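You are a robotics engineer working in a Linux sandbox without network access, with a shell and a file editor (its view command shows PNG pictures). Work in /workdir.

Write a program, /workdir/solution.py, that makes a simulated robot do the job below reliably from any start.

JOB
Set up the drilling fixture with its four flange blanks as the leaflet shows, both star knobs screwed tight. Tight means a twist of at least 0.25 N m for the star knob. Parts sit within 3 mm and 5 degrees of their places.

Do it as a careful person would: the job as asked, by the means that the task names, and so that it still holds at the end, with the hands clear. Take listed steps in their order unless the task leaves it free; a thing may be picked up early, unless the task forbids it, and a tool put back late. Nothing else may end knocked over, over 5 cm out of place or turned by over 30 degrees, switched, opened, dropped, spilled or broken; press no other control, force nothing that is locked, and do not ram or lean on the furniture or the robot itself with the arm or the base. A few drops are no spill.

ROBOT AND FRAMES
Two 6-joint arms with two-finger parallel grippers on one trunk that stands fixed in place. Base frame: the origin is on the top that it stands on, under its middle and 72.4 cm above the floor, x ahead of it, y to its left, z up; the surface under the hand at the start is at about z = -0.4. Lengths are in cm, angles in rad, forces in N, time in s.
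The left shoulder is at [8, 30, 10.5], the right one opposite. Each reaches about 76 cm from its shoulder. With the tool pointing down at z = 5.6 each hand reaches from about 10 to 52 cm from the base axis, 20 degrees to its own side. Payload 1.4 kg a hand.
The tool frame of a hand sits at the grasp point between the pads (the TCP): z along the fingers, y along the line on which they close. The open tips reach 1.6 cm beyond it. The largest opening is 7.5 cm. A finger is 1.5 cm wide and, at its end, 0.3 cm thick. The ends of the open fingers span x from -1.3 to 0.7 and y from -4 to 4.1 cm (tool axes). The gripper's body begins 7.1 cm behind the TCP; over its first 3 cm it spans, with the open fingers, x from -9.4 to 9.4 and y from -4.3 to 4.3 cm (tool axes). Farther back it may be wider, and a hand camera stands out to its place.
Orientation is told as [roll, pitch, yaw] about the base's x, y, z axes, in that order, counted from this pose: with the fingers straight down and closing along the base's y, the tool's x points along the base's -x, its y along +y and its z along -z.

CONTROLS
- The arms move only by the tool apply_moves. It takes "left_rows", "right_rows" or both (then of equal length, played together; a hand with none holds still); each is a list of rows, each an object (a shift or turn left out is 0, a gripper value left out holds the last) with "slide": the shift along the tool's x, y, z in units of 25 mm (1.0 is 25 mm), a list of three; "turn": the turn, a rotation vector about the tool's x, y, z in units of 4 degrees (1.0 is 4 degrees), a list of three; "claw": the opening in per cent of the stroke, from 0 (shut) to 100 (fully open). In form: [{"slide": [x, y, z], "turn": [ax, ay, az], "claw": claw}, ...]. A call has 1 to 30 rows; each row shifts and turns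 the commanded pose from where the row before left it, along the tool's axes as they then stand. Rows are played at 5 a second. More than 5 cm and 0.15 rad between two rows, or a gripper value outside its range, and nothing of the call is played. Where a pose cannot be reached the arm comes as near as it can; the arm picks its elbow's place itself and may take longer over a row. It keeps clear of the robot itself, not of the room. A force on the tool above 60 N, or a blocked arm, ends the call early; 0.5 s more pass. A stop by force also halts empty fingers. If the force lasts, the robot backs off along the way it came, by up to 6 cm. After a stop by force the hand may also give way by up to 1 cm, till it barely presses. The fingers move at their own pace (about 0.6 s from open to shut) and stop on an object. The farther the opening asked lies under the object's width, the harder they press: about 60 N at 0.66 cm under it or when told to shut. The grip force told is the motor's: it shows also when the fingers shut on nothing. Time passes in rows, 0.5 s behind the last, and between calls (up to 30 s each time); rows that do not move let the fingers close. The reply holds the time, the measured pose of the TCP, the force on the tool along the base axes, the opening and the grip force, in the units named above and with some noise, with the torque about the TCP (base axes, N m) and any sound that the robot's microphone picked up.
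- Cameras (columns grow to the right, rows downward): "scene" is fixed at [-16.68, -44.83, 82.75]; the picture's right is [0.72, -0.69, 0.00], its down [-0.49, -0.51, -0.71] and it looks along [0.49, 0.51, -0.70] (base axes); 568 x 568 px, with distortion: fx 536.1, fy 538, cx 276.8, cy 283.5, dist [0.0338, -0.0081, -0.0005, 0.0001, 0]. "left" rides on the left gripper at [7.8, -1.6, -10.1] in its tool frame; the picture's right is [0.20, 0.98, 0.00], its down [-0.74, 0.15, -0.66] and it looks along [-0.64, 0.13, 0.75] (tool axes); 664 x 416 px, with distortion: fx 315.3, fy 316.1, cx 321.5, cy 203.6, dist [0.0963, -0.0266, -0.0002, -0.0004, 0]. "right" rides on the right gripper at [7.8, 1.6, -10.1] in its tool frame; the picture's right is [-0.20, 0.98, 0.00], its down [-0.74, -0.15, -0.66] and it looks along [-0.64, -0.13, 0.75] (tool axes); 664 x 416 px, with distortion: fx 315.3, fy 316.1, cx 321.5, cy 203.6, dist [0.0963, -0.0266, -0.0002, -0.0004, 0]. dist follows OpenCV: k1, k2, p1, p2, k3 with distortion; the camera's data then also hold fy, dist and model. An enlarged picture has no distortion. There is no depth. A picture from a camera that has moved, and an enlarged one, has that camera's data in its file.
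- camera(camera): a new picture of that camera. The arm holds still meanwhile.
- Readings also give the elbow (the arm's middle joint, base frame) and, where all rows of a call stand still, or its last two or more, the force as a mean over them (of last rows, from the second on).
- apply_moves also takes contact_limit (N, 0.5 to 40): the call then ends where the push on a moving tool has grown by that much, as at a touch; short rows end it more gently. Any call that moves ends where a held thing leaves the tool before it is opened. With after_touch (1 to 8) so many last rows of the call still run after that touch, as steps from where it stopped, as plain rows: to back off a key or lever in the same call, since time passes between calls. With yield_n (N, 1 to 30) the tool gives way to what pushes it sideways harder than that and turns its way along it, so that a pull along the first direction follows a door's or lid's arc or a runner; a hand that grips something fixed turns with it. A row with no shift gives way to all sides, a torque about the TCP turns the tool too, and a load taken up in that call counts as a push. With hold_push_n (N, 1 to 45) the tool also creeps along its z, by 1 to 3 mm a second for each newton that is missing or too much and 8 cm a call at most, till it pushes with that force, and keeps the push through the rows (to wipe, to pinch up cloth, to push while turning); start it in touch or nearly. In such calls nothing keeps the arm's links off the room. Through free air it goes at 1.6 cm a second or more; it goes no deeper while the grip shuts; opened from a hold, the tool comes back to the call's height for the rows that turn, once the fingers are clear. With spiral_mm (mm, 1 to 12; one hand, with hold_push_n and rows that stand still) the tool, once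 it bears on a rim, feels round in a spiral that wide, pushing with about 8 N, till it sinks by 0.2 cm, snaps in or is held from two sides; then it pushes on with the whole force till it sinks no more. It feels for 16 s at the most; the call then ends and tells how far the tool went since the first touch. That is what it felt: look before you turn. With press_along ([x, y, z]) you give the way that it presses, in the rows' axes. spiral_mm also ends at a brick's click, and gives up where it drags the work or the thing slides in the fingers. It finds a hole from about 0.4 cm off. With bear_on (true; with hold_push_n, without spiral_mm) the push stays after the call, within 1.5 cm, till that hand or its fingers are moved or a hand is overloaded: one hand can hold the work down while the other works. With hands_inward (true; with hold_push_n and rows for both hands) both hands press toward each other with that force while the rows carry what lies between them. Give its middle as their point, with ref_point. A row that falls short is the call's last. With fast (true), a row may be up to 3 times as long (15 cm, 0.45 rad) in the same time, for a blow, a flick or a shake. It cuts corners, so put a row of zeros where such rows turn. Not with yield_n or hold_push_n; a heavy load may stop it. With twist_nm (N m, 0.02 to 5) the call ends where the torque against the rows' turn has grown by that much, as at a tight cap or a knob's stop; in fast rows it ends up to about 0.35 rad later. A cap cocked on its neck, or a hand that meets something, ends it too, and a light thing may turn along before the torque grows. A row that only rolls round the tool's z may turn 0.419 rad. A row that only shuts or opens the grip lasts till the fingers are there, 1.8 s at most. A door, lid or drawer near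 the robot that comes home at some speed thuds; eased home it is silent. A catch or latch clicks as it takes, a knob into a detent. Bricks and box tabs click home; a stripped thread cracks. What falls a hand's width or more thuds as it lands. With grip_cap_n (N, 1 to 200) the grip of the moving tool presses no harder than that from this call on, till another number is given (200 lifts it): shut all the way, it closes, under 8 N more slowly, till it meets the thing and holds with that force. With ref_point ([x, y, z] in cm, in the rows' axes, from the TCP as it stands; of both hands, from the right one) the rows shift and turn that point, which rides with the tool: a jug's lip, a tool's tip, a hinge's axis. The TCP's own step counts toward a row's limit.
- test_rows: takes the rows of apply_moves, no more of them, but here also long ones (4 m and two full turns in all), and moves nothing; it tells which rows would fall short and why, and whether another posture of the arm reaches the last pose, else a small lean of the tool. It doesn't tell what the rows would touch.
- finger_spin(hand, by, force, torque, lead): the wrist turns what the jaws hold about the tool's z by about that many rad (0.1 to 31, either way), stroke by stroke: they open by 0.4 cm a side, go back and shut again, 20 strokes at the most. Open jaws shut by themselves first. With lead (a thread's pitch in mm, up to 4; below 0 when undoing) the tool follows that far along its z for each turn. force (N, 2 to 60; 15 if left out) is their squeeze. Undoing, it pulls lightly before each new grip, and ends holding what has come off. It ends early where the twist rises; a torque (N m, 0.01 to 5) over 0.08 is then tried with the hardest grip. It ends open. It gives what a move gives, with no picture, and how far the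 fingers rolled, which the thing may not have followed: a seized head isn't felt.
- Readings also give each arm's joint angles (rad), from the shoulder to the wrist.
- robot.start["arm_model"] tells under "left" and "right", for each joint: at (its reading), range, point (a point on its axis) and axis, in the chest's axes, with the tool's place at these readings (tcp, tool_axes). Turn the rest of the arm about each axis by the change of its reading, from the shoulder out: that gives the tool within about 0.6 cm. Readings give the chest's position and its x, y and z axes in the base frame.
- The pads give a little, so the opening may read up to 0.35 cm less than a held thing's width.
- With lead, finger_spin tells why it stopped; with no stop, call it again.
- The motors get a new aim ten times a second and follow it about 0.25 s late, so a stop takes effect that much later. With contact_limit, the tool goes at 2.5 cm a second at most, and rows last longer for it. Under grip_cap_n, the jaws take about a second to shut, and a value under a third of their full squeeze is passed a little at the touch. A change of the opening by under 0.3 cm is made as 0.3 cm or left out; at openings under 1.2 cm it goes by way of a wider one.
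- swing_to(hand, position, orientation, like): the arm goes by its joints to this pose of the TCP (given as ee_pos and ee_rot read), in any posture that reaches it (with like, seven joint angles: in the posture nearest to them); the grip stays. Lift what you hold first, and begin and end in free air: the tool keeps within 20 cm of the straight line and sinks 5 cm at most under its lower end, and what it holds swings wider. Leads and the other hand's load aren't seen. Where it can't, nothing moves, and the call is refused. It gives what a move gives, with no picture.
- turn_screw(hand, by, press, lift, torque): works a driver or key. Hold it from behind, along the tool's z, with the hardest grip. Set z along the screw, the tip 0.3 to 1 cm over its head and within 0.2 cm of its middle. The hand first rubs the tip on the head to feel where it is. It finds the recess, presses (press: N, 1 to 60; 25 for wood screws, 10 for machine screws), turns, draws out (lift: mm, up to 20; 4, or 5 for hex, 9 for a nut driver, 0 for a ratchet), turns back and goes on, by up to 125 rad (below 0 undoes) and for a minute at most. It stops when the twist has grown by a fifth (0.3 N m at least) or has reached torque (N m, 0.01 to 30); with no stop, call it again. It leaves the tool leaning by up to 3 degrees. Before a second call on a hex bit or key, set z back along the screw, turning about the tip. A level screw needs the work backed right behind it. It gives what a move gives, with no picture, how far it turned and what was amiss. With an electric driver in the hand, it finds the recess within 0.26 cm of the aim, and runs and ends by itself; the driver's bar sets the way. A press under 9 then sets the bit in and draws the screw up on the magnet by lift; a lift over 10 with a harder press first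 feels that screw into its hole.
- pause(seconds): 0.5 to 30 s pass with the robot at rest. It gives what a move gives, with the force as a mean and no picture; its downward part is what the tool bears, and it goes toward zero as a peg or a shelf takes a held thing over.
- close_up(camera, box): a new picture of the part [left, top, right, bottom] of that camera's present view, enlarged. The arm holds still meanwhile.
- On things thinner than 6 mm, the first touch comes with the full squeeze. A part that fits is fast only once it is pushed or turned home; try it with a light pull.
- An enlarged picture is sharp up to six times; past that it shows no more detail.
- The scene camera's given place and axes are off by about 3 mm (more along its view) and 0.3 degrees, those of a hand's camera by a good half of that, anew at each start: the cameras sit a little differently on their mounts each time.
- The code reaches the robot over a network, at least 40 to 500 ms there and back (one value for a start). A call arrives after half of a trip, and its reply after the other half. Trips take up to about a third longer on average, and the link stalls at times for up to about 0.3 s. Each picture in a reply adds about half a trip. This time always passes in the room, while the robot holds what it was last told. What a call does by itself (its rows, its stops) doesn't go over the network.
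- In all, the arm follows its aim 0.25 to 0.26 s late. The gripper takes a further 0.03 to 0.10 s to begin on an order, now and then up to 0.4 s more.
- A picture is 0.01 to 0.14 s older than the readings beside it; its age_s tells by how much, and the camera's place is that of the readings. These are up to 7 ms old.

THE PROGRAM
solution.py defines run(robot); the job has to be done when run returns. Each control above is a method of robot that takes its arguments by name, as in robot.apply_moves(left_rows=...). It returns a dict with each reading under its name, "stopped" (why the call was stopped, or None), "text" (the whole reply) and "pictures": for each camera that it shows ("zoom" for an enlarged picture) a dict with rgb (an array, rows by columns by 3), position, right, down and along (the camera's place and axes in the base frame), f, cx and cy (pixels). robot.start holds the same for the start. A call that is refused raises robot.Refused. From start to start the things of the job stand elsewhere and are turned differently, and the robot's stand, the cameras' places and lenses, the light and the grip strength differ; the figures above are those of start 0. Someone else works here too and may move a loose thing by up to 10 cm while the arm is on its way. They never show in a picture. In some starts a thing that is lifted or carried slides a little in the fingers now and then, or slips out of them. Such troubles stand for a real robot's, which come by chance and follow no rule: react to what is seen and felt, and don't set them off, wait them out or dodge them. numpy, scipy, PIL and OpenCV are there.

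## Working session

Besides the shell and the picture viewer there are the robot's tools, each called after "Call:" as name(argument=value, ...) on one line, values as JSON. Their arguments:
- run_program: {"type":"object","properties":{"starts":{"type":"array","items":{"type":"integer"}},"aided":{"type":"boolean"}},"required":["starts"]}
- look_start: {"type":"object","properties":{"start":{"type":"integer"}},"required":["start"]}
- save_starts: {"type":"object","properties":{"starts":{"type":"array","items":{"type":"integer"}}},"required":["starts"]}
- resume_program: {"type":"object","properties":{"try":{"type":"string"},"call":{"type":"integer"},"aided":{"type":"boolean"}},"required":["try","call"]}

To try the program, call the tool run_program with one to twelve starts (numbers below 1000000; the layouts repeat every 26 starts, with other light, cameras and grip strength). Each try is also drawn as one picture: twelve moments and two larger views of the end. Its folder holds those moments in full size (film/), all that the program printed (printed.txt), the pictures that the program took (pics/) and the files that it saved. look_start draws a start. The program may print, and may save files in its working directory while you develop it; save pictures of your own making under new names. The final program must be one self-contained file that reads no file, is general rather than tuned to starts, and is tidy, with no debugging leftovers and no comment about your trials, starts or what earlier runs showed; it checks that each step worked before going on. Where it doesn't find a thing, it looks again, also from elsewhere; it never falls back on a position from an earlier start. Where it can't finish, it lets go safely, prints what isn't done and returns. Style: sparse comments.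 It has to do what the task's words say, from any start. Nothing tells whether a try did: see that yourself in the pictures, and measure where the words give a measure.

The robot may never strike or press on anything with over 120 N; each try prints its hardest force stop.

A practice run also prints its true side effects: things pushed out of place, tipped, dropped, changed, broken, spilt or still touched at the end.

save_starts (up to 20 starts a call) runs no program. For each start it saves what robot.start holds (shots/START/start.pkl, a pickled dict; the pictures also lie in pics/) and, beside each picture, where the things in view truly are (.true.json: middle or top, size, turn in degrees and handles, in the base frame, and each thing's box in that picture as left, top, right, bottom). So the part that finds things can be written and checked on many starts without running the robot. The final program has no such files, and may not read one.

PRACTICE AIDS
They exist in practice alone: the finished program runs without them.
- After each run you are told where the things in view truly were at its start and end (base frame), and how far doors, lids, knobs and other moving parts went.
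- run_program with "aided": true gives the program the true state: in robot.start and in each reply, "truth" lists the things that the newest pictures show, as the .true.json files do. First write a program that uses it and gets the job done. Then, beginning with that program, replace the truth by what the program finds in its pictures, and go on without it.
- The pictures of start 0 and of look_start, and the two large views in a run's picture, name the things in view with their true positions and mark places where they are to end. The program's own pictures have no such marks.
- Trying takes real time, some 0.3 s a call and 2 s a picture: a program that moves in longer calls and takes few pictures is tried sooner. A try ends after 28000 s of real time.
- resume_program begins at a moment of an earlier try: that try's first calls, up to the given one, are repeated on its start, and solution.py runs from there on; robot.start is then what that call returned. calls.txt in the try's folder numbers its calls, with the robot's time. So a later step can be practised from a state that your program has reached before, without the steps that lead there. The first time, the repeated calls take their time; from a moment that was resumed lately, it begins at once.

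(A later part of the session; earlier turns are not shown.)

Call:
run_program(starts=[182,206,221,247,205,183,184,185,186,187,188,198])

```text
start 182: the program ran to its end; ended at 1657 s after 923 calls; force stops 0; side effects: none; picture: runs/043_start182/film.png
truly, at the start (base frame, cm): locating pin middle [50.4, 10.5, 1.4], turned 160.0 degrees; flange blank middle [11.5, -0.6, 0.7], turned 161.0 degrees; locating pin middle [30.3, 31.0, 1.4], turned -128.0 degrees; flange blank middle [28.1, -28.5, 0.7], turned 54.0 degrees; locating pin middle [36.5, 26.2, 1.4], turned -31.0 degrees; locating pin middle [14.1, 35.1, 1.4], turned 143.0 degrees; flange blank middle [25.5, -12.8, 0.7], turned -48.0 degrees; tooling ball middle [44.4, 55.7, 2.2], turned 151.0 degrees; brass setting puck middle [46.8, -4.1, 1.5], turned -139.0 degrees; lift spring middle [43.8, 25.1, 1.1], turned -43.0 degrees; bridge clamp middle [45.1, -29.0, 0.5], turned 86.0 degrees; thick washer middle [57.3, 35.8, 0.0], turned -159.0 degrees; lift spring middle [27.1, 38.0, 1.1], turned 179.0 degrees; bridge clamp middle [7.8, -10.9, 0.5], turned 112.0 degrees; thick washer middle [19.0, 24.2, 0.0], turned 125.0 degrees; star knob middle [25.2, 21.5, 0.8], turned 25.0 degrees
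truly, at the end (base frame, cm): locating pin middle [31.8, 18.1, 2.2], turned 176.0 degrees; flange blank middle [40.5, 16.2, 3.9], turned -111.0 degrees; locating pin middle [40.5, 16.2, 2.2], turned -116.0 degrees; flange blank middle [37.5, 2.6, 3.9], turned 86.0 degrees; locating pin middle [37.5, 2.6, 2.2], turned -112.0 degrees; flange blank middle [28.7, 4.5, 3.9], turned 62.0 degrees; locating pin middle [28.7, 4.5, 2.2], turned 24.0 degrees; flange blank middle [31.8, 18.1, 3.9], turned 58.0 degrees; tooling ball middle [30.2, 11.3, 3.0], turned 91.0 degrees; brass setting puck middle [39.0, 9.4, 2.3], turned -141.0 degrees; lift spring middle [36.2, 17.1, 3.3], turned -72.0 degrees; bridge clamp middle [33.1, 3.5, 5.3], turned -12.0 degrees; thick washer middle [33.1, 3.5, 6.7], turned -174.0 degrees; lift spring middle [33.2, 3.5, 3.3], turned 120.0 degrees; bridge clamp middle [36.2, 17.1, 5.3], turned 167.0 degrees; thick washer middle [36.1, 17.2, 6.7], turned -158.0 degrees
A star knob is tight at 0.61 N m.
A star knob is tight at 0.53 N m.
real 2199 calls 923 troubles 2 leant 0 blocked 0

start 206: the program ran to its end; ended at 114 s after 44 calls; force stops 0; side effects: none; picture: runs/043_start206/film.png
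truly, at the start (base frame, cm): locating pin middle [42.2, 1.5, 1.0], turned -89.0 degrees; flange blank middle [16.2, 25.7, 0.3], turned -133.0 degrees; locating pin middle [47.7, 12.4, 1.0], turned 23.0 degrees; flange blank middle [19.8, 16.4, 0.3], turned -137.0 degrees; locating pin middle [46.2, 24.2, 1.0], turned 27.0 degrees; flange blank middle [7.9, 8.1, 0.3], turned -19.0 degrees; locating pin middle [49.4, 2.6, 1.0], turned -147.0 degrees; flange blank middle [0.8, -10.8, 0.3], turned -154.0 degrees; tooling ball middle [61.9, 35.6, 1.8], turned 177.0 degrees; brass setting puck middle [35.0, 25.8, 1.1], turned 105.0 degrees; lift spring middle [43.9, 43.3, 0.7], turned 143.0 degrees; bridge clamp middle [30.7, -9.0, 0.1], turned -159.0 degrees; thick washer middle [64.3, 42.8, -0.4], turned -131.0 degrees; lift spring middle [25.1, 21.4, 0.7], turned -134.0 degrees; bridge clamp middle [-8.6, 17.9, 0.1], turned -123.0 degrees; thick washer middle [60.2, 46.5, -0.4], turned -168.0 degrees
truly, at the end (base frame, cm): locating pin middle [42.2, 1.5, 1.0], turned -89.0 degrees; flange blank middle [16.2, 25.7, 0.3], turned -133.0 degrees; locating pin middle [47.7, 12.4, 1.0], turned 23.0 degrees; flange blank middle [19.8, 16.4, 0.3], turned -137.0 degrees; locating pin middle [46.2, 24.2, 1.0], turned 27.0 degrees; flange blank middle [7.9, 8.1, 0.3], turned -19.0 degrees; locating pin middle [49.4, 2.6, 1.0], turned -147.0 degrees; flange blank middle [0.8, -10.8, 0.3], turned -154.0 degrees; tooling ball middle [61.9, 35.6, 1.8], turned 177.0 degrees; brass setting puck middle [35.0, 25.8, 1.1], turned 105.0 degrees; lift spring middle [43.9, 43.3, 0.7], turned 143.0 degrees; bridge clamp middle [30.7, -9.0, 0.1], turned -159.0 degrees; thick washer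 middle [64.3, 42.8, -0.4], turned -131.0 degrees; lift spring middle [25.1, 21.4, 0.7], turned -134.0 degrees; bridge clamp middle [-8.6, 17.9, 0.1], turned -123.0 degrees; thick washer middle [60.2, 46.5, -0.4], turned -168.0 degrees
Stopped: the right arm fell short (stopped in row 14 (right hand): the arm was blocked (hand on something outside); the commanded pose is now the measured one).
Not done: fit 4 x pin, fit 1 x ball, fit 1 x puck, fit 2 x spring, fit 4 x flange, fit 2 x clamp, fit 2 x washer, fit 2 x knob, tighten 2 x knob
Traceback (most recent call last):
  File "solution.py", line 2709, in run
    job(robot);cv2.imwrite('end.jpg',H.rig.overlook(H.rig.room.plate[:3,3]+2*EZ,15).rgb[...,::-1])
                                                    ~~~~~~~~~~~~~~~~^^^^^^
TypeError: 'NoneType' object is not subscriptable

real 99 calls 44 troubles 0 leant 2 blocked 2

start 221: the program ran to its end; ended at 1858 s after 920 calls; force stops 0; side effects: none; picture: runs/043_start221/film.png
truly, at the start (base frame, cm): locating pin middle [34.9, 34.4, 1.5], turned -1.0 degrees; flange blank middle [6.5, -11.0, 0.8], turned 153.0 degrees; locating pin middle [40.7, 31.1, 1.5], turned 65.0 degrees; flange blank middle [0.6, 12.1, 0.8], turned 35.0 degrees; locating pin middle [32.3, 23.9, 1.5], turned 166.0 degrees; flange blank middle [18.9, 16.9, 0.8], turned 132.0 degrees; locating pin middle [39.1, -9.5, 1.5], turned -24.0 degrees; flange blank middle [13.5, 8.5, 0.8], turned -8.0 degrees; tooling ball middle [69.7, 21.8, 0.8], turned -114.0 degrees; brass setting puck middle [60.8, 35.0, 2.2], turned -95.0 degrees; lift spring middle [48.4, 5.4, 1.3], turned 76.0 degrees; bridge clamp middle [16.2, -18.6, 0.7], turned -133.0 degrees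; thick washer middle [43.1, 44.3, 0.1], turned -155.0 degrees; lift spring middle [47.8, 38.9, 1.3], turned -159.0 degrees; bridge clamp middle [23.5, -7.9, 0.7], turned -24.0 degrees; thick washer middle [41.5, 23.9, 0.1], turned 26.0 degrees
truly, at the end (base frame, cm): locating pin middle [40.7, 10.8, 2.3], turned -33.0 degrees; flange blank middle [40.7, 10.8, 4.0], turned -117.0 degrees; locating pin middle [31.3, 0.4, 2.3], turned 51.0 degrees; flange blank middle [24.7, 6.5, 4.0], turned -10.0 degrees; flange blank middle [34.1, 16.9, 4.0], turned 129.0 degrees; flange blank middle [31.3, 0.4, 4.0], turned -118.0 degrees; tooling ball middle [29.4, 11.6, 3.1], turned 165.0 degrees; brass setting puck middle [36.0, 5.5, 2.4], turned -126.0 degrees; lift spring middle [37.4, 13.8, 3.5], turned 62.0 degrees; bridge clamp middle [27.9, 3.5, 5.4], turned -43.0 degrees; thick washer middle [28.0, 3.4, 6.8], turned 149.0 degrees; lift spring middle [28.0, 3.4, 3.5], turned 142.0 degrees; bridge clamp middle [37.5, 13.8, 5.4], turned -42.0 degrees; thick washer middle [37.4, 13.8, 6.8], turned 37.0 degrees; star knob middle [37.4, 13.8, 8.4], turned 74.0 degrees; star knob middle [28.0, 3.4, 8.4], turned -113.0 degrees
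A star knob is tight at 0.60 N m.
A star knob is tight at 0.51 N m.
real 2688 calls 920 troubles 6 leant 0 blocked 0

start 247: the program ran to its end; ended at 1720 s after 885 calls; force stops 0; side effects: none; picture: runs/043_start247/film.png
truly, at the start (base frame, cm): locating pin middle [34.9, 34.4, 1.5], turned -1.0 degrees; flange blank middle [6.5, -11.0, 0.8], turned 153.0 degrees; locating pin middle [40.7, 31.1, 1.5], turned 65.0 degrees; flange blank middle [0.6, 12.1, 0.8], turned 35.0 degrees; locating pin middle [32.3, 23.9, 1.5], turned 166.0 degrees; flange blank middle [18.9, 16.9, 0.8], turned 132.0 degrees; locating pin middle [39.1, -9.5, 1.5], turned -24.0 degrees; flange blank middle [13.5, 8.5, 0.8], turned -8.0 degrees; tooling ball middle [71.0, 21.3, 0.8], turned -113.0 degrees; brass setting puck middle [60.8, 35.0, 2.2], turned -95.0 degrees; lift spring middle [48.4, 5.4, 1.3], turned 76.0 degrees; bridge clamp middle [16.3, -18.6, 0.7], turned -133.0 degrees; thick washer middle [43.1, 44.3, 0.1], turned -155.0 degrees; lift spring middle [47.8, 38.9, 1.3], turned -159.0 degrees; bridge clamp middle [23.6, -7.9, 0.7], turned -25.0 degrees; thick washer middle [41.5, 23.9, 0.1], turned 26.0 degrees
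truly, at the end (base frame, cm): locating pin middle [31.3, 0.4, 2.3], turned -44.0 degrees; flange blank middle [31.3, 0.4, 4.0], turned 108.0 degrees; locating pin middle [40.7, 10.8, 2.3], turned -7.0 degrees; flange blank middle [24.7, 6.4, 4.0], turned 64.0 degrees; flange blank middle [34.1, 16.8, 4.0], turned 131.0 degrees; flange blank middle [40.7, 10.8, 4.0], turned 38.0 degrees; tooling ball middle [29.4, 11.6, 3.1], turned 93.0 degrees; brass setting puck middle [36.0, 5.6, 2.4], turned -140.0 degrees; lift spring middle [28.0, 3.5, 3.5], turned 48.0 degrees; bridge clamp middle [37.5, 13.8, 5.4], turned -42.0 degrees; thick washer middle [37.5, 13.8, 6.8], turned 146.0 degrees; lift spring middle [37.4, 13.8, 3.5], turned 153.0 degrees; bridge clamp middle [28.0, 3.4, 5.4], turned -42.0 degrees; thick washer middle [27.9, 3.4, 6.8], turned 40.0 degrees; star knob middle [37.4, 13.8, 8.4], turned 73.0 degrees; star knob middle [28.0, 3.4, 8.4], turned -117.0 degrees
A star knob is tight at 0.55 N m.
A star knob is tight at 0.59 N m.
real 2572 calls 883 troubles 6 leant 0 blocked 0

start 205: the program ran to its end; ended at 1473 s after 769 calls; force stops 0; side effects: none; picture: runs/043_start205/film.png
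truly, at the start (base frame, cm): flange blank middle [19.9, -34.8, 0.1], turned -136.0 degrees; locating pin middle [6.3, 14.0, 0.9], turned -85.0 degrees; flange blank middle [16.2, -58.0, 0.1], turned -76.0 degrees; locating pin middle [47.8, -7.5, 0.9], turned -116.0 degrees; flange blank middle [62.7, -41.4, 0.1], turned 63.0 degrees; locating pin middle [27.9, -5.2, 0.6], turned -143.0 degrees; flange blank middle [22.7, -26.2, 0.1], turned -170.0 degrees; tooling ball middle [27.6, -1.1, 1.6], turned 152.0 degrees; brass setting puck middle [50.1, 21.0, 1.0], turned -6.0 degrees; lift spring middle [26.6, 5.9, 0.6], turned -26.0 degrees; bridge clamp middle [51.2, -31.3, 0.0], turned -59.0 degrees; thick washer middle [24.6, -14.8, -0.6], turned -171.0 degrees; lift spring middle [12.1, 11.7, 0.6], turned -38.0 degrees; bridge clamp middle [42.4, -60.4, 0.0], turned -154.0 degrees; thick washer middle [21.1, -6.2, -0.6], turned 12.0 degrees; star knob middle [17.1, -18.4, 0.2], turned 37.0 degrees
truly, at the end (base frame, cm): flange blank middle [39.6, -13.4, 3.3], turned -19.0 degrees; flange blank middle [32.1, -28.2, 3.3], turned -1.0 degrees; flange blank middle [30.6, -14.4, 3.3], turned 92.0 degrees; flange blank middle [41.0, -27.3, 3.3], turned -156.0 degrees; tooling ball middle [31.4, -21.3, 2.4], turned 107.0 degrees; brass setting puck middle [40.3, -20.3, 1.8], turned -64.0 degrees; lift spring middle [35.1, -13.9, 2.8], turned -59.0 degrees; bridge clamp middle [35.1, -13.9, 4.8], turned 6.0 degrees; thick washer middle [36.6, -27.8, 6.1], turned -172.0 degrees; lift spring middle [36.6, -27.8, 2.8], turned -113.0 degrees; bridge clamp middle [36.6, -27.8, 4.8], turned -174.0 degrees; thick washer middle [35.2, -13.9, 6.1], turned -46.0 degrees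; star knob middle [36.6, -27.8, 7.7], turned -87.0 degrees; star knob middle [35.1, -13.9, 7.7], turned 122.0 degrees; clamp rest middle [48.2, -46.6, -0.4], turned -84.0 degrees
A star knob is tight at 0.56 N m.
A star knob is tight at 0.57 N m.
real 1867 calls 769 troubles 1 leant 0 blocked 0

start 183: the program ran to its end; ended at 1689 s after 824 calls; force stops 0; side effects: none; picture: runs/043_start183/film.png
truly, at the start (base frame, cm): locating pin middle [50.8, 28.0, 1.5], turned 96.0 degrees; flange blank middle [51.3, -16.4, 0.7], turned -105.0 degrees; locating pin middle [45.8, -4.5, 1.5], turned 137.0 degrees; flange blank middle [8.5, -14.0, 0.7], turned -7.0 degrees; locating pin middle [44.1, 7.5, 1.5], turned -89.0 degrees; flange blank middle [18.4, -34.7, 0.7], turned -153.0 degrees; flange blank middle [39.0, -43.7, 0.7], turned -36.0 degrees; tooling ball middle [19.9, -10.4, 0.7], turned 6.0 degrees; brass setting puck middle [14.6, 14.8, 1.6], turned -155.0 degrees; lift spring middle [15.9, 22.9, 1.2], turned -136.0 degrees; bridge clamp middle [30.1, -31.4, 0.6], turned 177.0 degrees; thick washer middle [18.4, -13.8, 0.0], turned -156.0 degrees; lift spring middle [11.9, -1.3, 1.2], turned -7.0 degrees; bridge clamp middle [52.1, -39.4, 0.7], turned -3.0 degrees; thick washer middle [47.3, 1.5, 0.0], turned 7.0 degrees; star knob middle [23.9, 10.6, 0.8], turned -121.0 degrees
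truly, at the end (base frame, cm): locating pin middle [38.5, -2.4, 2.3], turned 63.0 degrees; flange blank middle [38.5, -2.4, 3.9], turned -57.0 degrees; flange blank middle [29.6, -3.3, 3.9], turned -145.0 degrees; locating pin middle [31.1, -17.2, 2.3], turned 38.0 degrees; flange blank middle [40.1, -16.2, 3.9], turned -37.0 degrees; flange blank middle [31.1, -17.2, 3.9], turned -19.0 degrees; tooling ball middle [30.4, -10.3, 3.0], turned -30.0 degrees; brass setting puck middle [39.3, -9.3, 2.4], turned 157.0 degrees; lift spring middle [34.1, -2.9, 3.4], turned 169.0 degrees; bridge clamp middle [34.1, -2.8, 5.3], turned -174.0 degrees; thick washer middle [35.6, -16.8, 6.7], turned 145.0 degrees; lift spring middle [35.6, -16.7, 3.4], turned -51.0 degrees; bridge clamp middle [35.7, -16.7, 5.3], turned 6.0 degrees; thick washer middle [34.0, -2.9, 6.7], turned 36.0 degrees; star knob middle [35.6, -16.7, 8.3], turned 176.0 degrees; star knob middle [34.1, -2.8, 8.3], turned -125.0 degrees
A star knob is tight at 0.54 N m.
A star knob is tight at 0.59 N m.
real 2198 calls 824 troubles 3 leant 0 blocked 0

start 184: the program ran to its end; ended at 1630 s after 918 calls; force stops 0; side effects: none; picture: runs/043_start184/film.png
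truly, at the start (base frame, cm): locating pin middle [41.7, 50.3, 1.7], turned 62.0 degrees; flange blank middle [15.0, -12.1, 0.9], turned 110.0 degrees; locating pin middle [24.4, 5.9, 1.7], turned -72.0 degrees; flange blank middle [33.4, -11.1, 0.9], turned -116.0 degrees; locating pin middle [36.2, 39.1, 1.7], turned -125.0 degrees; flange blank middle [15.3, 3.1, 0.9], turned 132.0 degrees; locating pin middle [40.9, 27.2, 1.7], turned 12.0 degrees; flange blank middle [19.4, -23.0, 0.9], turned -161.0 degrees; tooling ball middle [53.2, 20.1, 2.4], turned 165.0 degrees; lift spring middle [61.8, 24.9, 1.4], turned -42.0 degrees; bridge clamp middle [28.6, -37.2, 0.8], turned 143.0 degrees; thick washer middle [26.5, 20.1, 0.2], turned -35.0 degrees; lift spring middle [30.7, 43.7, 1.4], turned -48.0 degrees; bridge clamp middle [50.0, -5.8, 0.8], turned 88.0 degrees; thick washer middle [36.6, 52.1, 0.2], turned 79.0 degrees; star knob middle [27.8, 35.8, 1.0], turned -36.0 degrees
truly, at the end (base frame, cm): locating pin middle [32.6, 1.7, 2.5], turned 15.0 degrees; flange blank middle [44.5, 13.3, 4.1], turned -158.0 degrees; flange blank middle [41.3, -0.3, 4.1], turned -129.0 degrees; locating pin middle [44.5, 13.3, 2.5], turned -23.0 degrees; flange blank middle [35.7, 15.4, 4.1], turned -168.0 degrees; locating pin middle [35.8, 15.4, 2.5], turned -4.0 degrees; flange blank middle [32.6, 1.7, 4.1], turned 88.0 degrees; tooling ball middle [34.2, 8.5, 3.2], turned 152.0 degrees; brass setting puck middle [43.0, 6.5, 2.6], turned 20.0 degrees; lift spring middle [37.0, 0.8, 3.6], turned -85.0 degrees; bridge clamp middle [37.0, 0.7, 5.6], turned 167.0 degrees; thick washer middle [37.0, 0.6, 6.9], turned -22.0 degrees; lift spring middle [40.2, 14.3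, 3.6], turned -106.0 degrees; bridge clamp middle [40.1, 14.4, 5.6], turned 167.0 degrees; thick washer middle [40.2, 14.4, 6.9], turned 35.0 degrees; star knob middle [40.2, 14.3, 8.5], turned -57.0 degrees
A star knob is tight at 0.60 N m.
A star knob is tight at 0.57 N m.
real 2201 calls 918 troubles 2 leant 0 blocked 0

start 185: the program ran to its end; ended at 1601 s after 869 calls; force stops 0; side effects: none; picture: runs/043_start185/film.png
truly, at the start (base frame, cm): locating pin middle [5.4, 13.5, 1.5], turned -35.0 degrees; flange blank middle [26.9, -47.3, 0.8], turned -8.0 degrees; flange blank middle [42.4, -55.3, 0.8], turned 156.0 degrees; locating pin middle [28.2, 8.4, 1.5], turned -77.0 degrees; flange blank middle [38.9, -44.6, 0.8], turned 6.0 degrees; locating pin middle [46.4, 27.6, 1.3], turned 99.0 degrees; flange blank middle [14.3, -24.1, 0.8], turned 118.0 degrees; tooling ball middle [40.0, 3.8, 2.3], turned -37.0 degrees; brass setting puck middle [23.0, -22.8, 1.0], turned -82.0 degrees; lift spring middle [27.1, 13.8, 1.3], turned 151.0 degrees; bridge clamp middle [55.9, -42.8, 1.2], turned 33.0 degrees; thick washer middle [35.2, 3.5, 0.1], turned 171.0 degrees; lift spring middle [16.9, -11.5, 1.3], turned 51.0 degrees; bridge clamp middle [49.4, -21.6, 0.6], turned 86.0 degrees; star knob middle [48.5, 19.3, 0.9], turned -38.0 degrees; star knob middle [18.2, 9.5, 0.9], turned -52.0 degrees
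truly, at the end (base frame, cm): locating pin middle [38.3, -6.6, 2.3], turned -155.0 degrees; flange blank middle [40.4, -20.5, 4.0], turned 24.0 degrees; locating pin middle [29.4, -8.0, 2.3], turned -57.0 degrees; flange blank middle [31.4, -21.8, 4.0], turned -155.0 degrees; locating pin middle [40.3, -20.5, 2.3], turned -154.0 degrees; flange blank middle [29.4, -8.0, 4.0], turned 49.0 degrees; locating pin middle [31.4, -21.8, 2.3], turned 27.0 degrees; flange blank middle [38.3, -6.6, 4.0], turned 148.0 degrees; tooling ball middle [30.4, -14.9, 3.1], turned -37.0 degrees; brass setting puck middle [39.3, -13.6, 2.4], turned -135.0 degrees; lift spring middle [35.9, -21.2, 3.5], turned 102.0 degrees; bridge clamp middle [36.0, -21.1, 5.4], turned 9.0 degrees; thick washer middle [36.0, -21.1, 6.8], turned 155.0 degrees; lift spring middle [33.8, -7.3, 3.5], turned 8.0 degrees; bridge clamp middle [33.8, -7.3, 5.4], turned 9.0 degrees; thick washer middle [33.8, -7.3, 6.8], turned -174.0 degrees
A star knob is tight at 0.55 N m.
A star knob is tight at 0.54 N m.
real 2302 calls 869 troubles 1 leant 0 blocked 0

start 186: the program ran to its end; ended at 1331 s after 776 calls; force stops 0; side effects: none; picture: runs/043_start186/film.png
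truly, at the start (base frame, cm): locating pin middle [50.6, 14.0, 1.2], turned 129.0 degrees; flange blank middle [49.6, -6.8, 0.5], turned 123.0 degrees; locating pin middle [29.5, 37.3, 1.2], turned -109.0 degrees; flange blank middle [23.6, -14.8, 0.5], turned 9.0 degrees; locating pin middle [24.9, 31.6, 1.2], turned 179.0 degrees; flange blank middle [17.1, -6.2, 0.5], turned -23.0 degrees; locating pin middle [18.4, 14.5, 1.2], turned -178.0 degrees; flange blank middle [32.2, -26.2, 0.5], turned -135.0 degrees; tooling ball middle [51.2, 23.9, 2.0], turned -177.0 degrees; brass setting puck middle [30.1, 22.8, 1.3], turned -96.0 degrees; lift spring middle [20.8, 43.3, 0.9], turned 134.0 degrees; bridge clamp middle [8.9, -2.9, 0.3], turned 77.0 degrees; thick washer middle [36.9, 48.7, -0.2], turned 163.0 degrees; lift spring middle [47.3, 5.5, 0.9], turned 33.0 degrees; bridge clamp middle [54.8, -20.9, 0.3], turned -24.0 degrees; thick washer middle [51.5, 28.7, -0.2], turned -79.0 degrees
truly, at the end (base frame, cm): locating pin middle [29.9, 12.4, 2.0], turned 143.0 degrees; flange blank middle [29.7, -1.6, 3.7], turned 93.0 degrees; flange blank middle [29.8, 12.4, 3.7], turned 54.0 degrees; flange blank middle [38.9, 12.2, 3.7], turned 10.0 degrees; flange blank middle [38.6, -1.8, 3.7], turned -88.0 degrees; tooling ball middle [29.8, 5.3, 2.8], turned 138.0 degrees; brass setting puck middle [38.8, 5.2, 2.1], turned -111.0 degrees; lift spring middle [34.4, 12.4, 3.1], turned 64.0 degrees; bridge clamp middle [34.4, 12.3, 5.1], turned -1.0 degrees; thick washer middle [34.4, 12.3, 6.4], turned 131.0 degrees; lift spring middle [34.2, -1.8, 3.1], turned 22.0 degrees; bridge clamp middle [34.2, -1.7, 5.1], turned -1.0 degrees; thick washer middle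 [34.2, -1.8, 6.4], turned -81.0 degrees; star knob middle [34.4, 12.3, 8.0], turned -167.0 degrees; star knob middle [34.2, -1.7, 8.0], turned 82.0 degrees; locator stand middle [40.6, 34.2, 0.4], turned -91.0 degrees
A star knob is tight at 0.54 N m.
A star knob is tight at 0.56 N m.
real 1759 calls 776 troubles 0 leant 0 blocked 0

start 187: the program ran to its end; ended at 1447 s after 824 calls; force stops 0; side effects: none; picture: runs/043_start187/film.png
truly, at the start (base frame, cm): flange blank middle [4.0, -49.9, 0.7], turned 62.0 degrees; locating pin middle [36.9, 2.8, 1.1], turned -103.0 degrees; locating pin middle [48.0, -9.4, 1.4], turned -172.0 degrees; flange blank middle [23.0, -37.2, 0.7], turned -101.0 degrees; locating pin middle [28.3, 12.0, 1.1], turned 28.0 degrees; flange blank middle [46.9, -23.1, 0.7], turned 94.0 degrees; tooling ball middle [43.9, -1.5, 2.2], turned -162.0 degrees; brass setting puck middle [39.6, -27.6, 1.5], turned -83.0 degrees; lift spring middle [58.6, 5.6, 1.1], turned 117.0 degrees; bridge clamp middle [42.2, -55.0, 0.5], turned -154.0 degrees; thick washer middle [50.8, 1.5, 0.0], turned 127.0 degrees; lift spring middle [27.3, 7.2, 1.1], turned 7.0 degrees; bridge clamp middle [26.3, -58.8, 0.5], turned 21.0 degrees; thick washer middle [20.1, -0.9, 0.0], turned 29.0 degrees; star knob middle [27.1, 18.6, 0.8], turned 144.0 degrees; star knob middle [42.3, 30.6, 0.8], turned 22.0 degrees
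truly, at the end (base frame, cm): flange blank middle [26.9, -7.2, 3.9], turned 149.0 degrees; locating pin middle [25.5, -21.1, 2.2], turned -46.0 degrees; flange blank middle [35.9, -8.2, 3.9], turned -60.0 degrees; locating pin middle [34.4, -22.1, 2.2], turned 128.0 degrees; flange blank middle [34.5, -22.1, 3.9], turned -42.0 degrees; flange blank middle [25.5, -21.1, 3.9], turned 34.0 degrees; tooling ball middle [26.3, -14.1, 3.0], turned -163.0 degrees; brass setting puck middle [35.2, -15.1, 2.3], turned -38.0 degrees; lift spring middle [31.5, -7.7, 3.3], turned 101.0 degrees; bridge clamp middle [31.5, -7.7, 5.3], turned 174.0 degrees; thick washer middle [31.3, -7.7, 6.6], turned 138.0 degrees; lift spring middle [30.1, -21.6, 3.3], turned -35.0 degrees; bridge clamp middle [29.9, -21.6, 5.3], turned -6.0 degrees; thick washer middle [30.0, -21.6, 6.6], turned -48.0 degrees; star knob middle [30.0, -21.6, 8.2], turned 65.0 degrees; star knob middle [31.4, -7.7, 8.2], turned -65.0 degrees
A star knob is tight at 0.56 N m.
A star knob is tight at 0.61 N m.
real 2072 calls 824 troubles 1 leant 0 blocked 0

start 188: the program ran to its end; ended at 1532 s after 856 calls; force stops 0; side effects: none; picture: runs/043_start188/film.png
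truly, at the start (base frame, cm): locating pin middle [20.4, 6.6, 0.9], turned 147.0 degrees; flange blank middle [35.8, -58.0, 0.1], turned -91.0 degrees; locating pin middle [31.8, -5.4, 0.9], turned 130.0 degrees; flange blank middle [52.8, -30.4, 0.1], turned -69.0 degrees; locating pin middle [38.6, 25.5, 0.9], turned 32.0 degrees; flange blank middle [20.7, -35.2, 0.1], turned -131.0 degrees; locating pin middle [54.0, -15.8, 0.9], turned 46.0 degrees; flange blank middle [44.3, -47.7, 0.1], turned -63.0 degrees; tooling ball middle [57.2, -21.9, 1.6], turned -95.0 degrees; brass setting puck middle [46.0, 22.8, 1.0], turned 128.0 degrees; lift spring middle [23.8, -14.1, 0.6], turned -1.0 degrees; bridge clamp middle [70.1, -45.4, 0.0], turned 112.0 degrees; thick washer middle [27.3, -18.4, -0.6], turned -153.0 degrees; lift spring middle [47.8, -1.8, 0.6], turned 97.0 degrees; bridge clamp middle [34.1, -39.8, 0.0], turned -97.0 degrees; thick washer middle [27.9, 15.8, -0.6], turned 62.0 degrees
truly, at the end (base frame, cm): flange blank middle [45.8, -24.1, 3.3], turned -57.0 degrees; flange blank middle [42.6, -10.5, 3.3], turned 5.0 degrees; locating pin middle [33.8, -12.6, 1.7], turned 47.0 degrees; flange blank middle [33.8, -12.6, 3.3], turned -43.0 degrees; flange blank middle [37.0, -26.2, 3.3], turned -19.0 degrees; tooling ball middle [35.5, -19.4, 2.4], turned -80.0 degrees; brass setting puck middle [44.2, -17.3, 1.8], turned 81.0 degrees; lift spring middle [41.4, -25.1, 2.8], turned -61.0 degrees; bridge clamp middle [38.2, -11.5, 4.8], turned -167.0 degrees; thick washer middle [38.2, -11.5, 6.1], turned -170.0 degrees; lift spring middle [38.2, -11.6, 2.8], turned 79.0 degrees; bridge clamp middle [41.4, -25.2, 4.8], turned 13.0 degrees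; thick washer middle [41.5, -25.2, 6.1], turned -70.0 degrees; star knob middle [41.4, -25.2, 7.7], turned 17.0 degrees; star knob middle [38.2, -11.5, 7.7], turned 167.0 degrees; clamp rest middle [55.3, -42.4, -0.4], turned -77.0 degrees
A star knob is tight at 0.56 N m.
A star knob is tight at 0.54 N m.
real 2041 calls 856 troubles 2 leant 0 blocked 0

start 198: the program ran to its end; ended at 1433 s after 815 calls; force stops 0; side effects: none; picture: runs/043_start198/film.png
truly, at the start (base frame, cm): locating pin middle [32.5, 38.7, 1.3], turned 118.0 degrees; flange blank middle [13.0, -7.7, 0.8], turned -130.0 degrees; locating pin middle [59.5, 45.5, 1.5], turned 68.0 degrees; flange blank middle [22.2, 4.3, 0.8], turned -94.0 degrees; locating pin middle [12.3, 50.3, 1.5], turned 78.0 degrees; flange blank middle [49.9, 11.6, 0.8], turned -149.0 degrees; locating pin middle [31.0, 44.4, 1.5], turned -76.0 degrees; flange blank middle [26.1, -12.8, 0.8], turned -53.0 degrees; tooling ball middle [46.7, 35.9, 2.3], turned -116.0 degrees; brass setting puck middle [24.4, 28.9, 1.6], turned -113.0 degrees; lift spring middle [13.0, 33.2, 1.3], turned 83.0 degrees; bridge clamp middle [15.5, 22.3, 0.6], turned 49.0 degrees; thick washer middle [16.9, 46.1, 0.1], turned -37.0 degrees; lift spring middle [55.3, 31.2, 1.3], turned -162.0 degrees; bridge clamp middle [9.8, 10.4, 0.6], turned -149.0 degrees; thick washer middle [25.9, 39.7, 0.1], turned -42.0 degrees
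truly, at the end (base frame, cm): locating pin middle [33.6, 28.1, 2.3], turned 172.0 degrees; flange blank middle [40.1, 12.9, 4.0], turned -38.0 degrees; flange blank middle [42.5, 26.7, 4.0], turned -19.0 degrees; flange blank middle [31.3, 14.4, 4.0], turned -133.0 degrees; locating pin middle [42.5, 26.7, 2.3], turned -95.0 degrees; flange blank middle [33.6, 28.2, 4.0], turned 7.0 degrees; tooling ball middle [32.5, 21.2, 3.1], turned 167.0 degrees; brass setting puck middle [41.3, 19.8, 2.4], turned -126.0 degrees; lift spring middle [38.0, 27.5, 3.5], turned 32.0 degrees; bridge clamp middle [35.6, 13.6, 5.4], turned -10.0 degrees; thick washer middle [38.1, 27.4, 6.8], turned -82.0 degrees; lift spring middle [35.7, 13.6, 3.5], turned 168.0 degrees; bridge clamp middle [38.1, 27.5, 5.4], turned -10.0 degrees; thick washer middle [35.8, 13.6, 6.8], turned -86.0 degrees; star knob middle [35.7, 13.6, 8.4], turned 114.0 degrees; star knob middle [38.0, 27.4, 8.4], turned 140.0 degrees
A star knob is tight at 0.53 N m.
A star knob is tight at 0.60 N m.
real 2144 calls 815 troubles 2 leant 0 blocked 0
```

```bash
cd /workdir; cut -c1-200 runs/043_start206/log.txt; python - <<'E'
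import pickle,numpy as np
np.set_printoptions(precision=2,suppress=True,linewidth=200)
for m in pickle.load(open('/workdir/runs/043_start206/moves.pkl','rb')): print(m['n'],m['arm'],m['q0'],'->',m['cmd'][-1],m['q1'],len(m['cmd']))
E
```

```text
2 4s   travel left lag 2. -10. 17. 5. 4. -13.;
3 8s   travel left lag 5. 3. 1. 12. -4. 9.;
4 11s   travel left lag 5. 23. -23. -14. -3. -5.;
6 14s   travel right lag -2. -0. 11. 14. -10. 13.;
7 19s   travel right lag -10. 4. -13. -13. 7. -8.;
8 22s   travel right lag 8. 16. -19. -17. 3. -6.;
9 25s   travel left lag -4. -2. 12. 9. -1. 6.;
10 28s   travel left lag -3. 5. -8. -7. 4. -2.;
11 30s   travel left lag 5. 7. -17. -17. 12. -13.;
12 33s   travel right lag -3. -9. 15. 13. 4. 11.;
13 36s   travel right lag 14. 3. -3. 17. -0. -12.;
14 38s   travel right lag 8. 7. -18. 18. -10. -14.;
15 40s   travel left lag 2. 3. 1. -18. 1. -1.;
16 43s   travel left lag 12. -11. 11. 13. -3. -1.;
17 45s   travel left lag 3. 9. -21. -17. -7. -7.;
18 47s   travel right lag 3. 5. -15. 16. -1. -14.;
19 49s   travel right lag -6. 11. -14. -6. 3. 9.;
20 51s   travel right lag 3. 10. -22. -15. 13. 9.;
21 53s   travel left lag 2. -0. 11. 13. -4. -7.;
22 56s   travel left lag -5. 5. -10. -12. -0. 7.;
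23 58s   travel left lag -2. 7. -20. -16. 10. 13.;
24 60s   travel right lag 1. 6. -21. -5. 2. -8.;
25 62s   travel right lag -7. 10. -11. -7. 3. 7.;
26 64s   travel right lag 1. 6. -20. -16. 8. 11.;
27 66s   travel left lag -3. 2. -19. 4. 12. 12.;
28 68s   travel left lag 6. -7. 4. 5. -0. 2.;
29 70s   travel left lag -0. -2. 13. 16. -1. 8.;
30 72s   travel right lag -2. -7. -1. -12. 3. 3.;
31 74s   travel right lag 3. 5. -10. -7. -3. -6.;
32 76s   travel right lag 7. 9. -24. -16. -10. -14.;
33 78s   travel left lag 2. 9. -4. 15. -1. 10.;
34 80s   travel left lag 4. -3. 4. 3. -1. -4.;
35 83s   travel left lag 4. 18. -21. -14. -3. -4.;
36 85s   travel right lag 4. 16. -18. 12. -2. 1.;
37 91s   travel left lag -6. -19. 13. 12. 7. -4.;
39 96s   travel left lag -10. -15. 5. -1. 8. -4.;
41 106s   travel left lag -0. 21. -20. -15. -11. 14.;
42 110s STOP stopped in row 14 (right hand): the arm was blocked (hand on something outside); the commanded pose is now the measured one
42 110s TEXT the right wrist leant on something, up to 62 N
42 110s PRINT Stopped: the right arm fell short (stopped in row 14 (right hand): the arm was blocked (hand on something outside); the commanded pose is now the measured one).
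42 110s PRINT Not done: fit 4 x pin, fit 1 x ball, fit 1 x puck, fit 2 x spring, fit 4 x flange, fit 2 x clamp, fit 2 x washer, fit 2 x knob, tighten 2 x knob
43 111s TEXT the right wrist leant on something, up to 6 N
44 114s   travel right lag -1. 25. -30. 19. 15. -9.;
44 114s PRINT Traceback (most recent call last):
  File "solution.py", line 2709, in run
    job(robot);cv2.imwrite('end.jpg',H.rig.overlook(H.rig.room.plate[:3,3]+2*EZ,15).rgb[...,::-1])
                                                    ~~~~~~~~~~~~~~~~^^^^^^
TypeError: 'NoneType' object is not subscriptable

44 114s PRINT real 99 calls 44 troubles 0 leant 2 blocked 2
1 left [-0.01  0.44  1.31  1.4  -0.01  0.02] -> [-0.01 -0.51  2.01  1.46  0.   -0.01] [-0.01 -0.5   2.    1.46  0.    0.01] 2
2 left [-0.01 -0.5   2.    1.46  0.    0.01] -> [ 2.11 -0.5   2.    1.45 -0.   -0.  ] [ 2.1  -0.5   2.    1.43  0.   -0.01] 2
3 left [ 2.1  -0.5   2.    1.43  0.   -0.01] -> [ 2.1   0.32  1.23  1.29 -0.    0.  ] [2.09 0.3  1.26 1.3  0.   0.01] 2
5 right [ 0.01 -0.38  1.94  1.06  0.01 -0.02] -> [ 0.01 -0.51  2.01  1.46 -0.01  0.01] [ 0.01 -0.51  2.    1.45 -0.   -0.  ] 2
6 right [ 0.01 -0.51  2.    1.45 -0.   -0.  ] -> [-2.11 -0.5   2.    1.45  0.    0.  ] [-2.1  -0.5   2.01  1.46 -0.01  0.01] 2
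7 right [-2.1  -0.5   2.01  1.46 -0.01  0.01] -> [-2.1   0.32  1.23  1.29  0.   -0.  ] [-2.11  0.3   1.25  1.3   0.    0.  ] 2
8 left [2.09 0.3  1.26 1.3  0.   0.01] -> [ 2.09 -0.51  2.02  1.46 -0.   -0.  ] [ 2.1  -0.51  2.    1.45 -0.   -0.01] 2
9 left [ 2.1  -0.51  2.    1.45 -0.   -0.01] -> [ 0.89 -0.5   2.    1.45  0.    0.  ] [ 0.9  -0.5   2.01  1.46 -0.    0.01] 2
10 left [ 0.9  -0.5   2.01  1.46 -0.    0.01] -> [ 0.91 -0.49  1.98  1.44  0.01 -0.01] [ 0.9  -0.5   2.    1.45  0.    0.  ] 2
11 right [-2.11  0.3   1.25  1.3   0.    0.  ] -> [-2.11 -0.51  2.01  1.46 -0.   -0.  ] [-2.11 -0.5   2.    1.45 -0.   -0.01] 2
12 right [-2.11 -0.5   2.    1.45 -0.   -0.01] -> [-0.89 -0.5   2.    1.45  0.    0.  ] [-0.91 -0.5   2.    1.43  0.    0.02] 2
13 right [-0.91 -0.5   2.    1.43  0.    0.02] -> [-0.89 -0.49  1.98  1.46 -0.01 -0.01] [-0.9  -0.5   2.    1.45 -0.    0.  ] 2
14 left [ 0.9  -0.5   2.    1.45  0.   -0.  ] -> [ 0.9  -0.5   2.    1.44 -0.    0.  ] [ 0.9  -0.5   2.    1.45 -0.    0.  ] 2
15 left [ 0.9  -0.5   2.    1.45 -0.    0.  ] -> [ 2.11 -0.5   2.    1.45  0.   -0.  ] [ 2.09 -0.49  1.99  1.43  0.    0.  ] 2
16 left [ 2.09 -0.49  1.99  1.43  0.    0.  ] -> [ 2.11 -0.29  1.83  1.28 -0.01 -0.  ] [ 2.1  -0.3   1.85  1.3   0.    0.01] 2
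17 right [-0.9  -0.5   2.    1.45 -0.    0.  ] -> [-0.9  -0.5   1.99  1.47  0.   -0.01] [-0.9  -0.5   2.    1.45  0.    0.  ] 2
18 right [-0.9  -0.5   2.    1.45  0.    0.  ] -> [-1.31 -0.5   2.    1.45 -0.   -0.  ] [-1.3  -0.51  2.01  1.46 -0.01 -0.01] 2
19 right [-1.3  -0.51  2.01  1.46 -0.01 -0.01] -> [-1.29 -0.49  1.98  1.44  0.01  0.01] [-1.3  -0.5   2.01  1.45 -0.    0.  ] 2
20 left [ 2.1  -0.3   1.85  1.3   0.    0.01] -> [ 2.1  -0.51  2.01  1.46 -0.   -0.01] [ 2.1  -0.51  2.    1.45  0.   -0.01] 2
21 left [ 2.1  -0.51  2.    1.45  0.   -0.01] -> [ 1.3  -0.5   2.    1.45 -0.    0.  ] [ 1.3  -0.5   2.01  1.46 -0.   -0.  ] 2
22 left [ 1.3  -0.5   2.01  1.46 -0.   -0.  ] -> [ 1.3  -0.49  1.98  1.43  0.01  0.01] [ 1.3  -0.5   2.    1.45 -0.   -0.  ] 2
23 right [-1.3  -0.5   2.01  1.45 -0.    0.  ] -> [-1.3  -0.49  1.98  1.45  0.   -0.01] [-1.3  -0.5   2.    1.45 -0.   -0.01] 2
24 right [-1.3  -0.5   2.    1.45 -0.   -0.01] -> [-1.71 -0.5   1.99  1.45  0.    0.  ] [-1.7  -0.51  2.    1.45 -0.   -0.  ] 2
25 right [-1.7  -0.51  2.    1.45 -0.   -0.  ] -> [-1.7  -0.49  1.98  1.44  0.01  0.01] [-1.7  -0.5   2.    1.45 -0.   -0.  ] 2
26 left [ 1.3  -0.5   2.    1.45 -0.   -0.  ] -> [ 1.3  -0.5   1.98  1.45  0.01  0.01] [ 1.31 -0.5   2.    1.45 -0.   -0.  ] 2
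27 left [ 1.31 -0.5   2.    1.45 -0.   -0.  ] -> [ 1.71 -0.5   2.    1.45  0.    0.  ] [ 1.7  -0.49  1.99  1.44  0.   -0.  ] 2
28 left [ 1.7  -0.49  1.99  1.44  0.   -0.  ] -> [ 1.7  -0.5   2.01  1.46 -0.    0.01] [ 1.7  -0.5   2.    1.45 -0.   -0.  ] 2
29 right [-1.7  -0.5   2.    1.45 -0.   -0.  ] -> [-1.7  -0.51  2.    1.44  0.   -0.  ] [-1.7  -0.5   2.    1.45 -0.   -0.  ] 2
30 right [-1.7  -0.5   2.    1.45 -0.   -0.  ] -> [-2.11 -0.5   2.    1.45  0.    0.  ] [-2.11 -0.51  2.01  1.46  0.    0.01] 2
31 right [-2.11 -0.51  2.01  1.46  0.    0.01] -> [-2.09 -0.29  1.83  1.28 -0.01 -0.01] [-2.1  -0.3   1.85  1.3   0.    0.  ] 2
32 left [ 1.7  -0.5   2.    1.45 -0.   -0.  ] -> [ 1.7  -0.49  2.    1.46 -0.    0.01] [ 1.7  -0.5   2.    1.45  0.    0.  ] 2
33 left [ 1.7  -0.5   2.    1.45  0.    0.  ] -> [ 2.11 -0.5   2.    1.45 -0.   -0.  ] [ 2.1  -0.49  1.99  1.45  0.    0.  ] 2
34 left [ 2.1  -0.49  1.99  1.45  0.    0.  ] -> [ 2.1   0.33  1.23  1.28 -0.   -0.  ] [2.1  0.31 1.25 1.3  0.   0.  ] 2
35 right [-2.1  -0.3   1.85  1.3   0.    0.  ] -> [-2.1   0.32  1.23  1.3  -0.   -0.  ] [-2.1   0.3   1.25  1.29  0.   -0.  ] 2
36 left [2.1  0.31 1.25 1.3  0.   0.  ] -> [-0.2  -0.01  1.61  1.51 -0.    0.  ] [-0.2   0.01  1.6   1.5  -0.01  0.  ] 2
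38 left [-0.2   0.01  1.6   1.5  -0.01  0.  ] -> [-0.81 -0.01  1.6   1.5   0.   -0.  ] [-0.8   0.01  1.59  1.5  -0.    0.  ] 2
40 left [-0.8   0.01  1.59  1.5  -0.    0.  ] -> [2.11 0.32 1.23 1.28 0.   0.  ] [ 2.11  0.3   1.25  1.3   0.01 -0.01] 2
41 right [-2.1   0.3   1.25  1.29  0.   -0.  ] -> [ 0.21 -0.01  1.61  1.51 -0.   -0.  ] [-1.02  0.1   1.46  1.23 -0.31  0.03] 2
43 right [-1.04  0.1   1.45  1.23 -0.32  0.03] -> [-2.11  0.32  1.23  1.32  0.01 -0.01] [-2.11  0.29  1.26  1.3  -0.   -0.  ] 2
```

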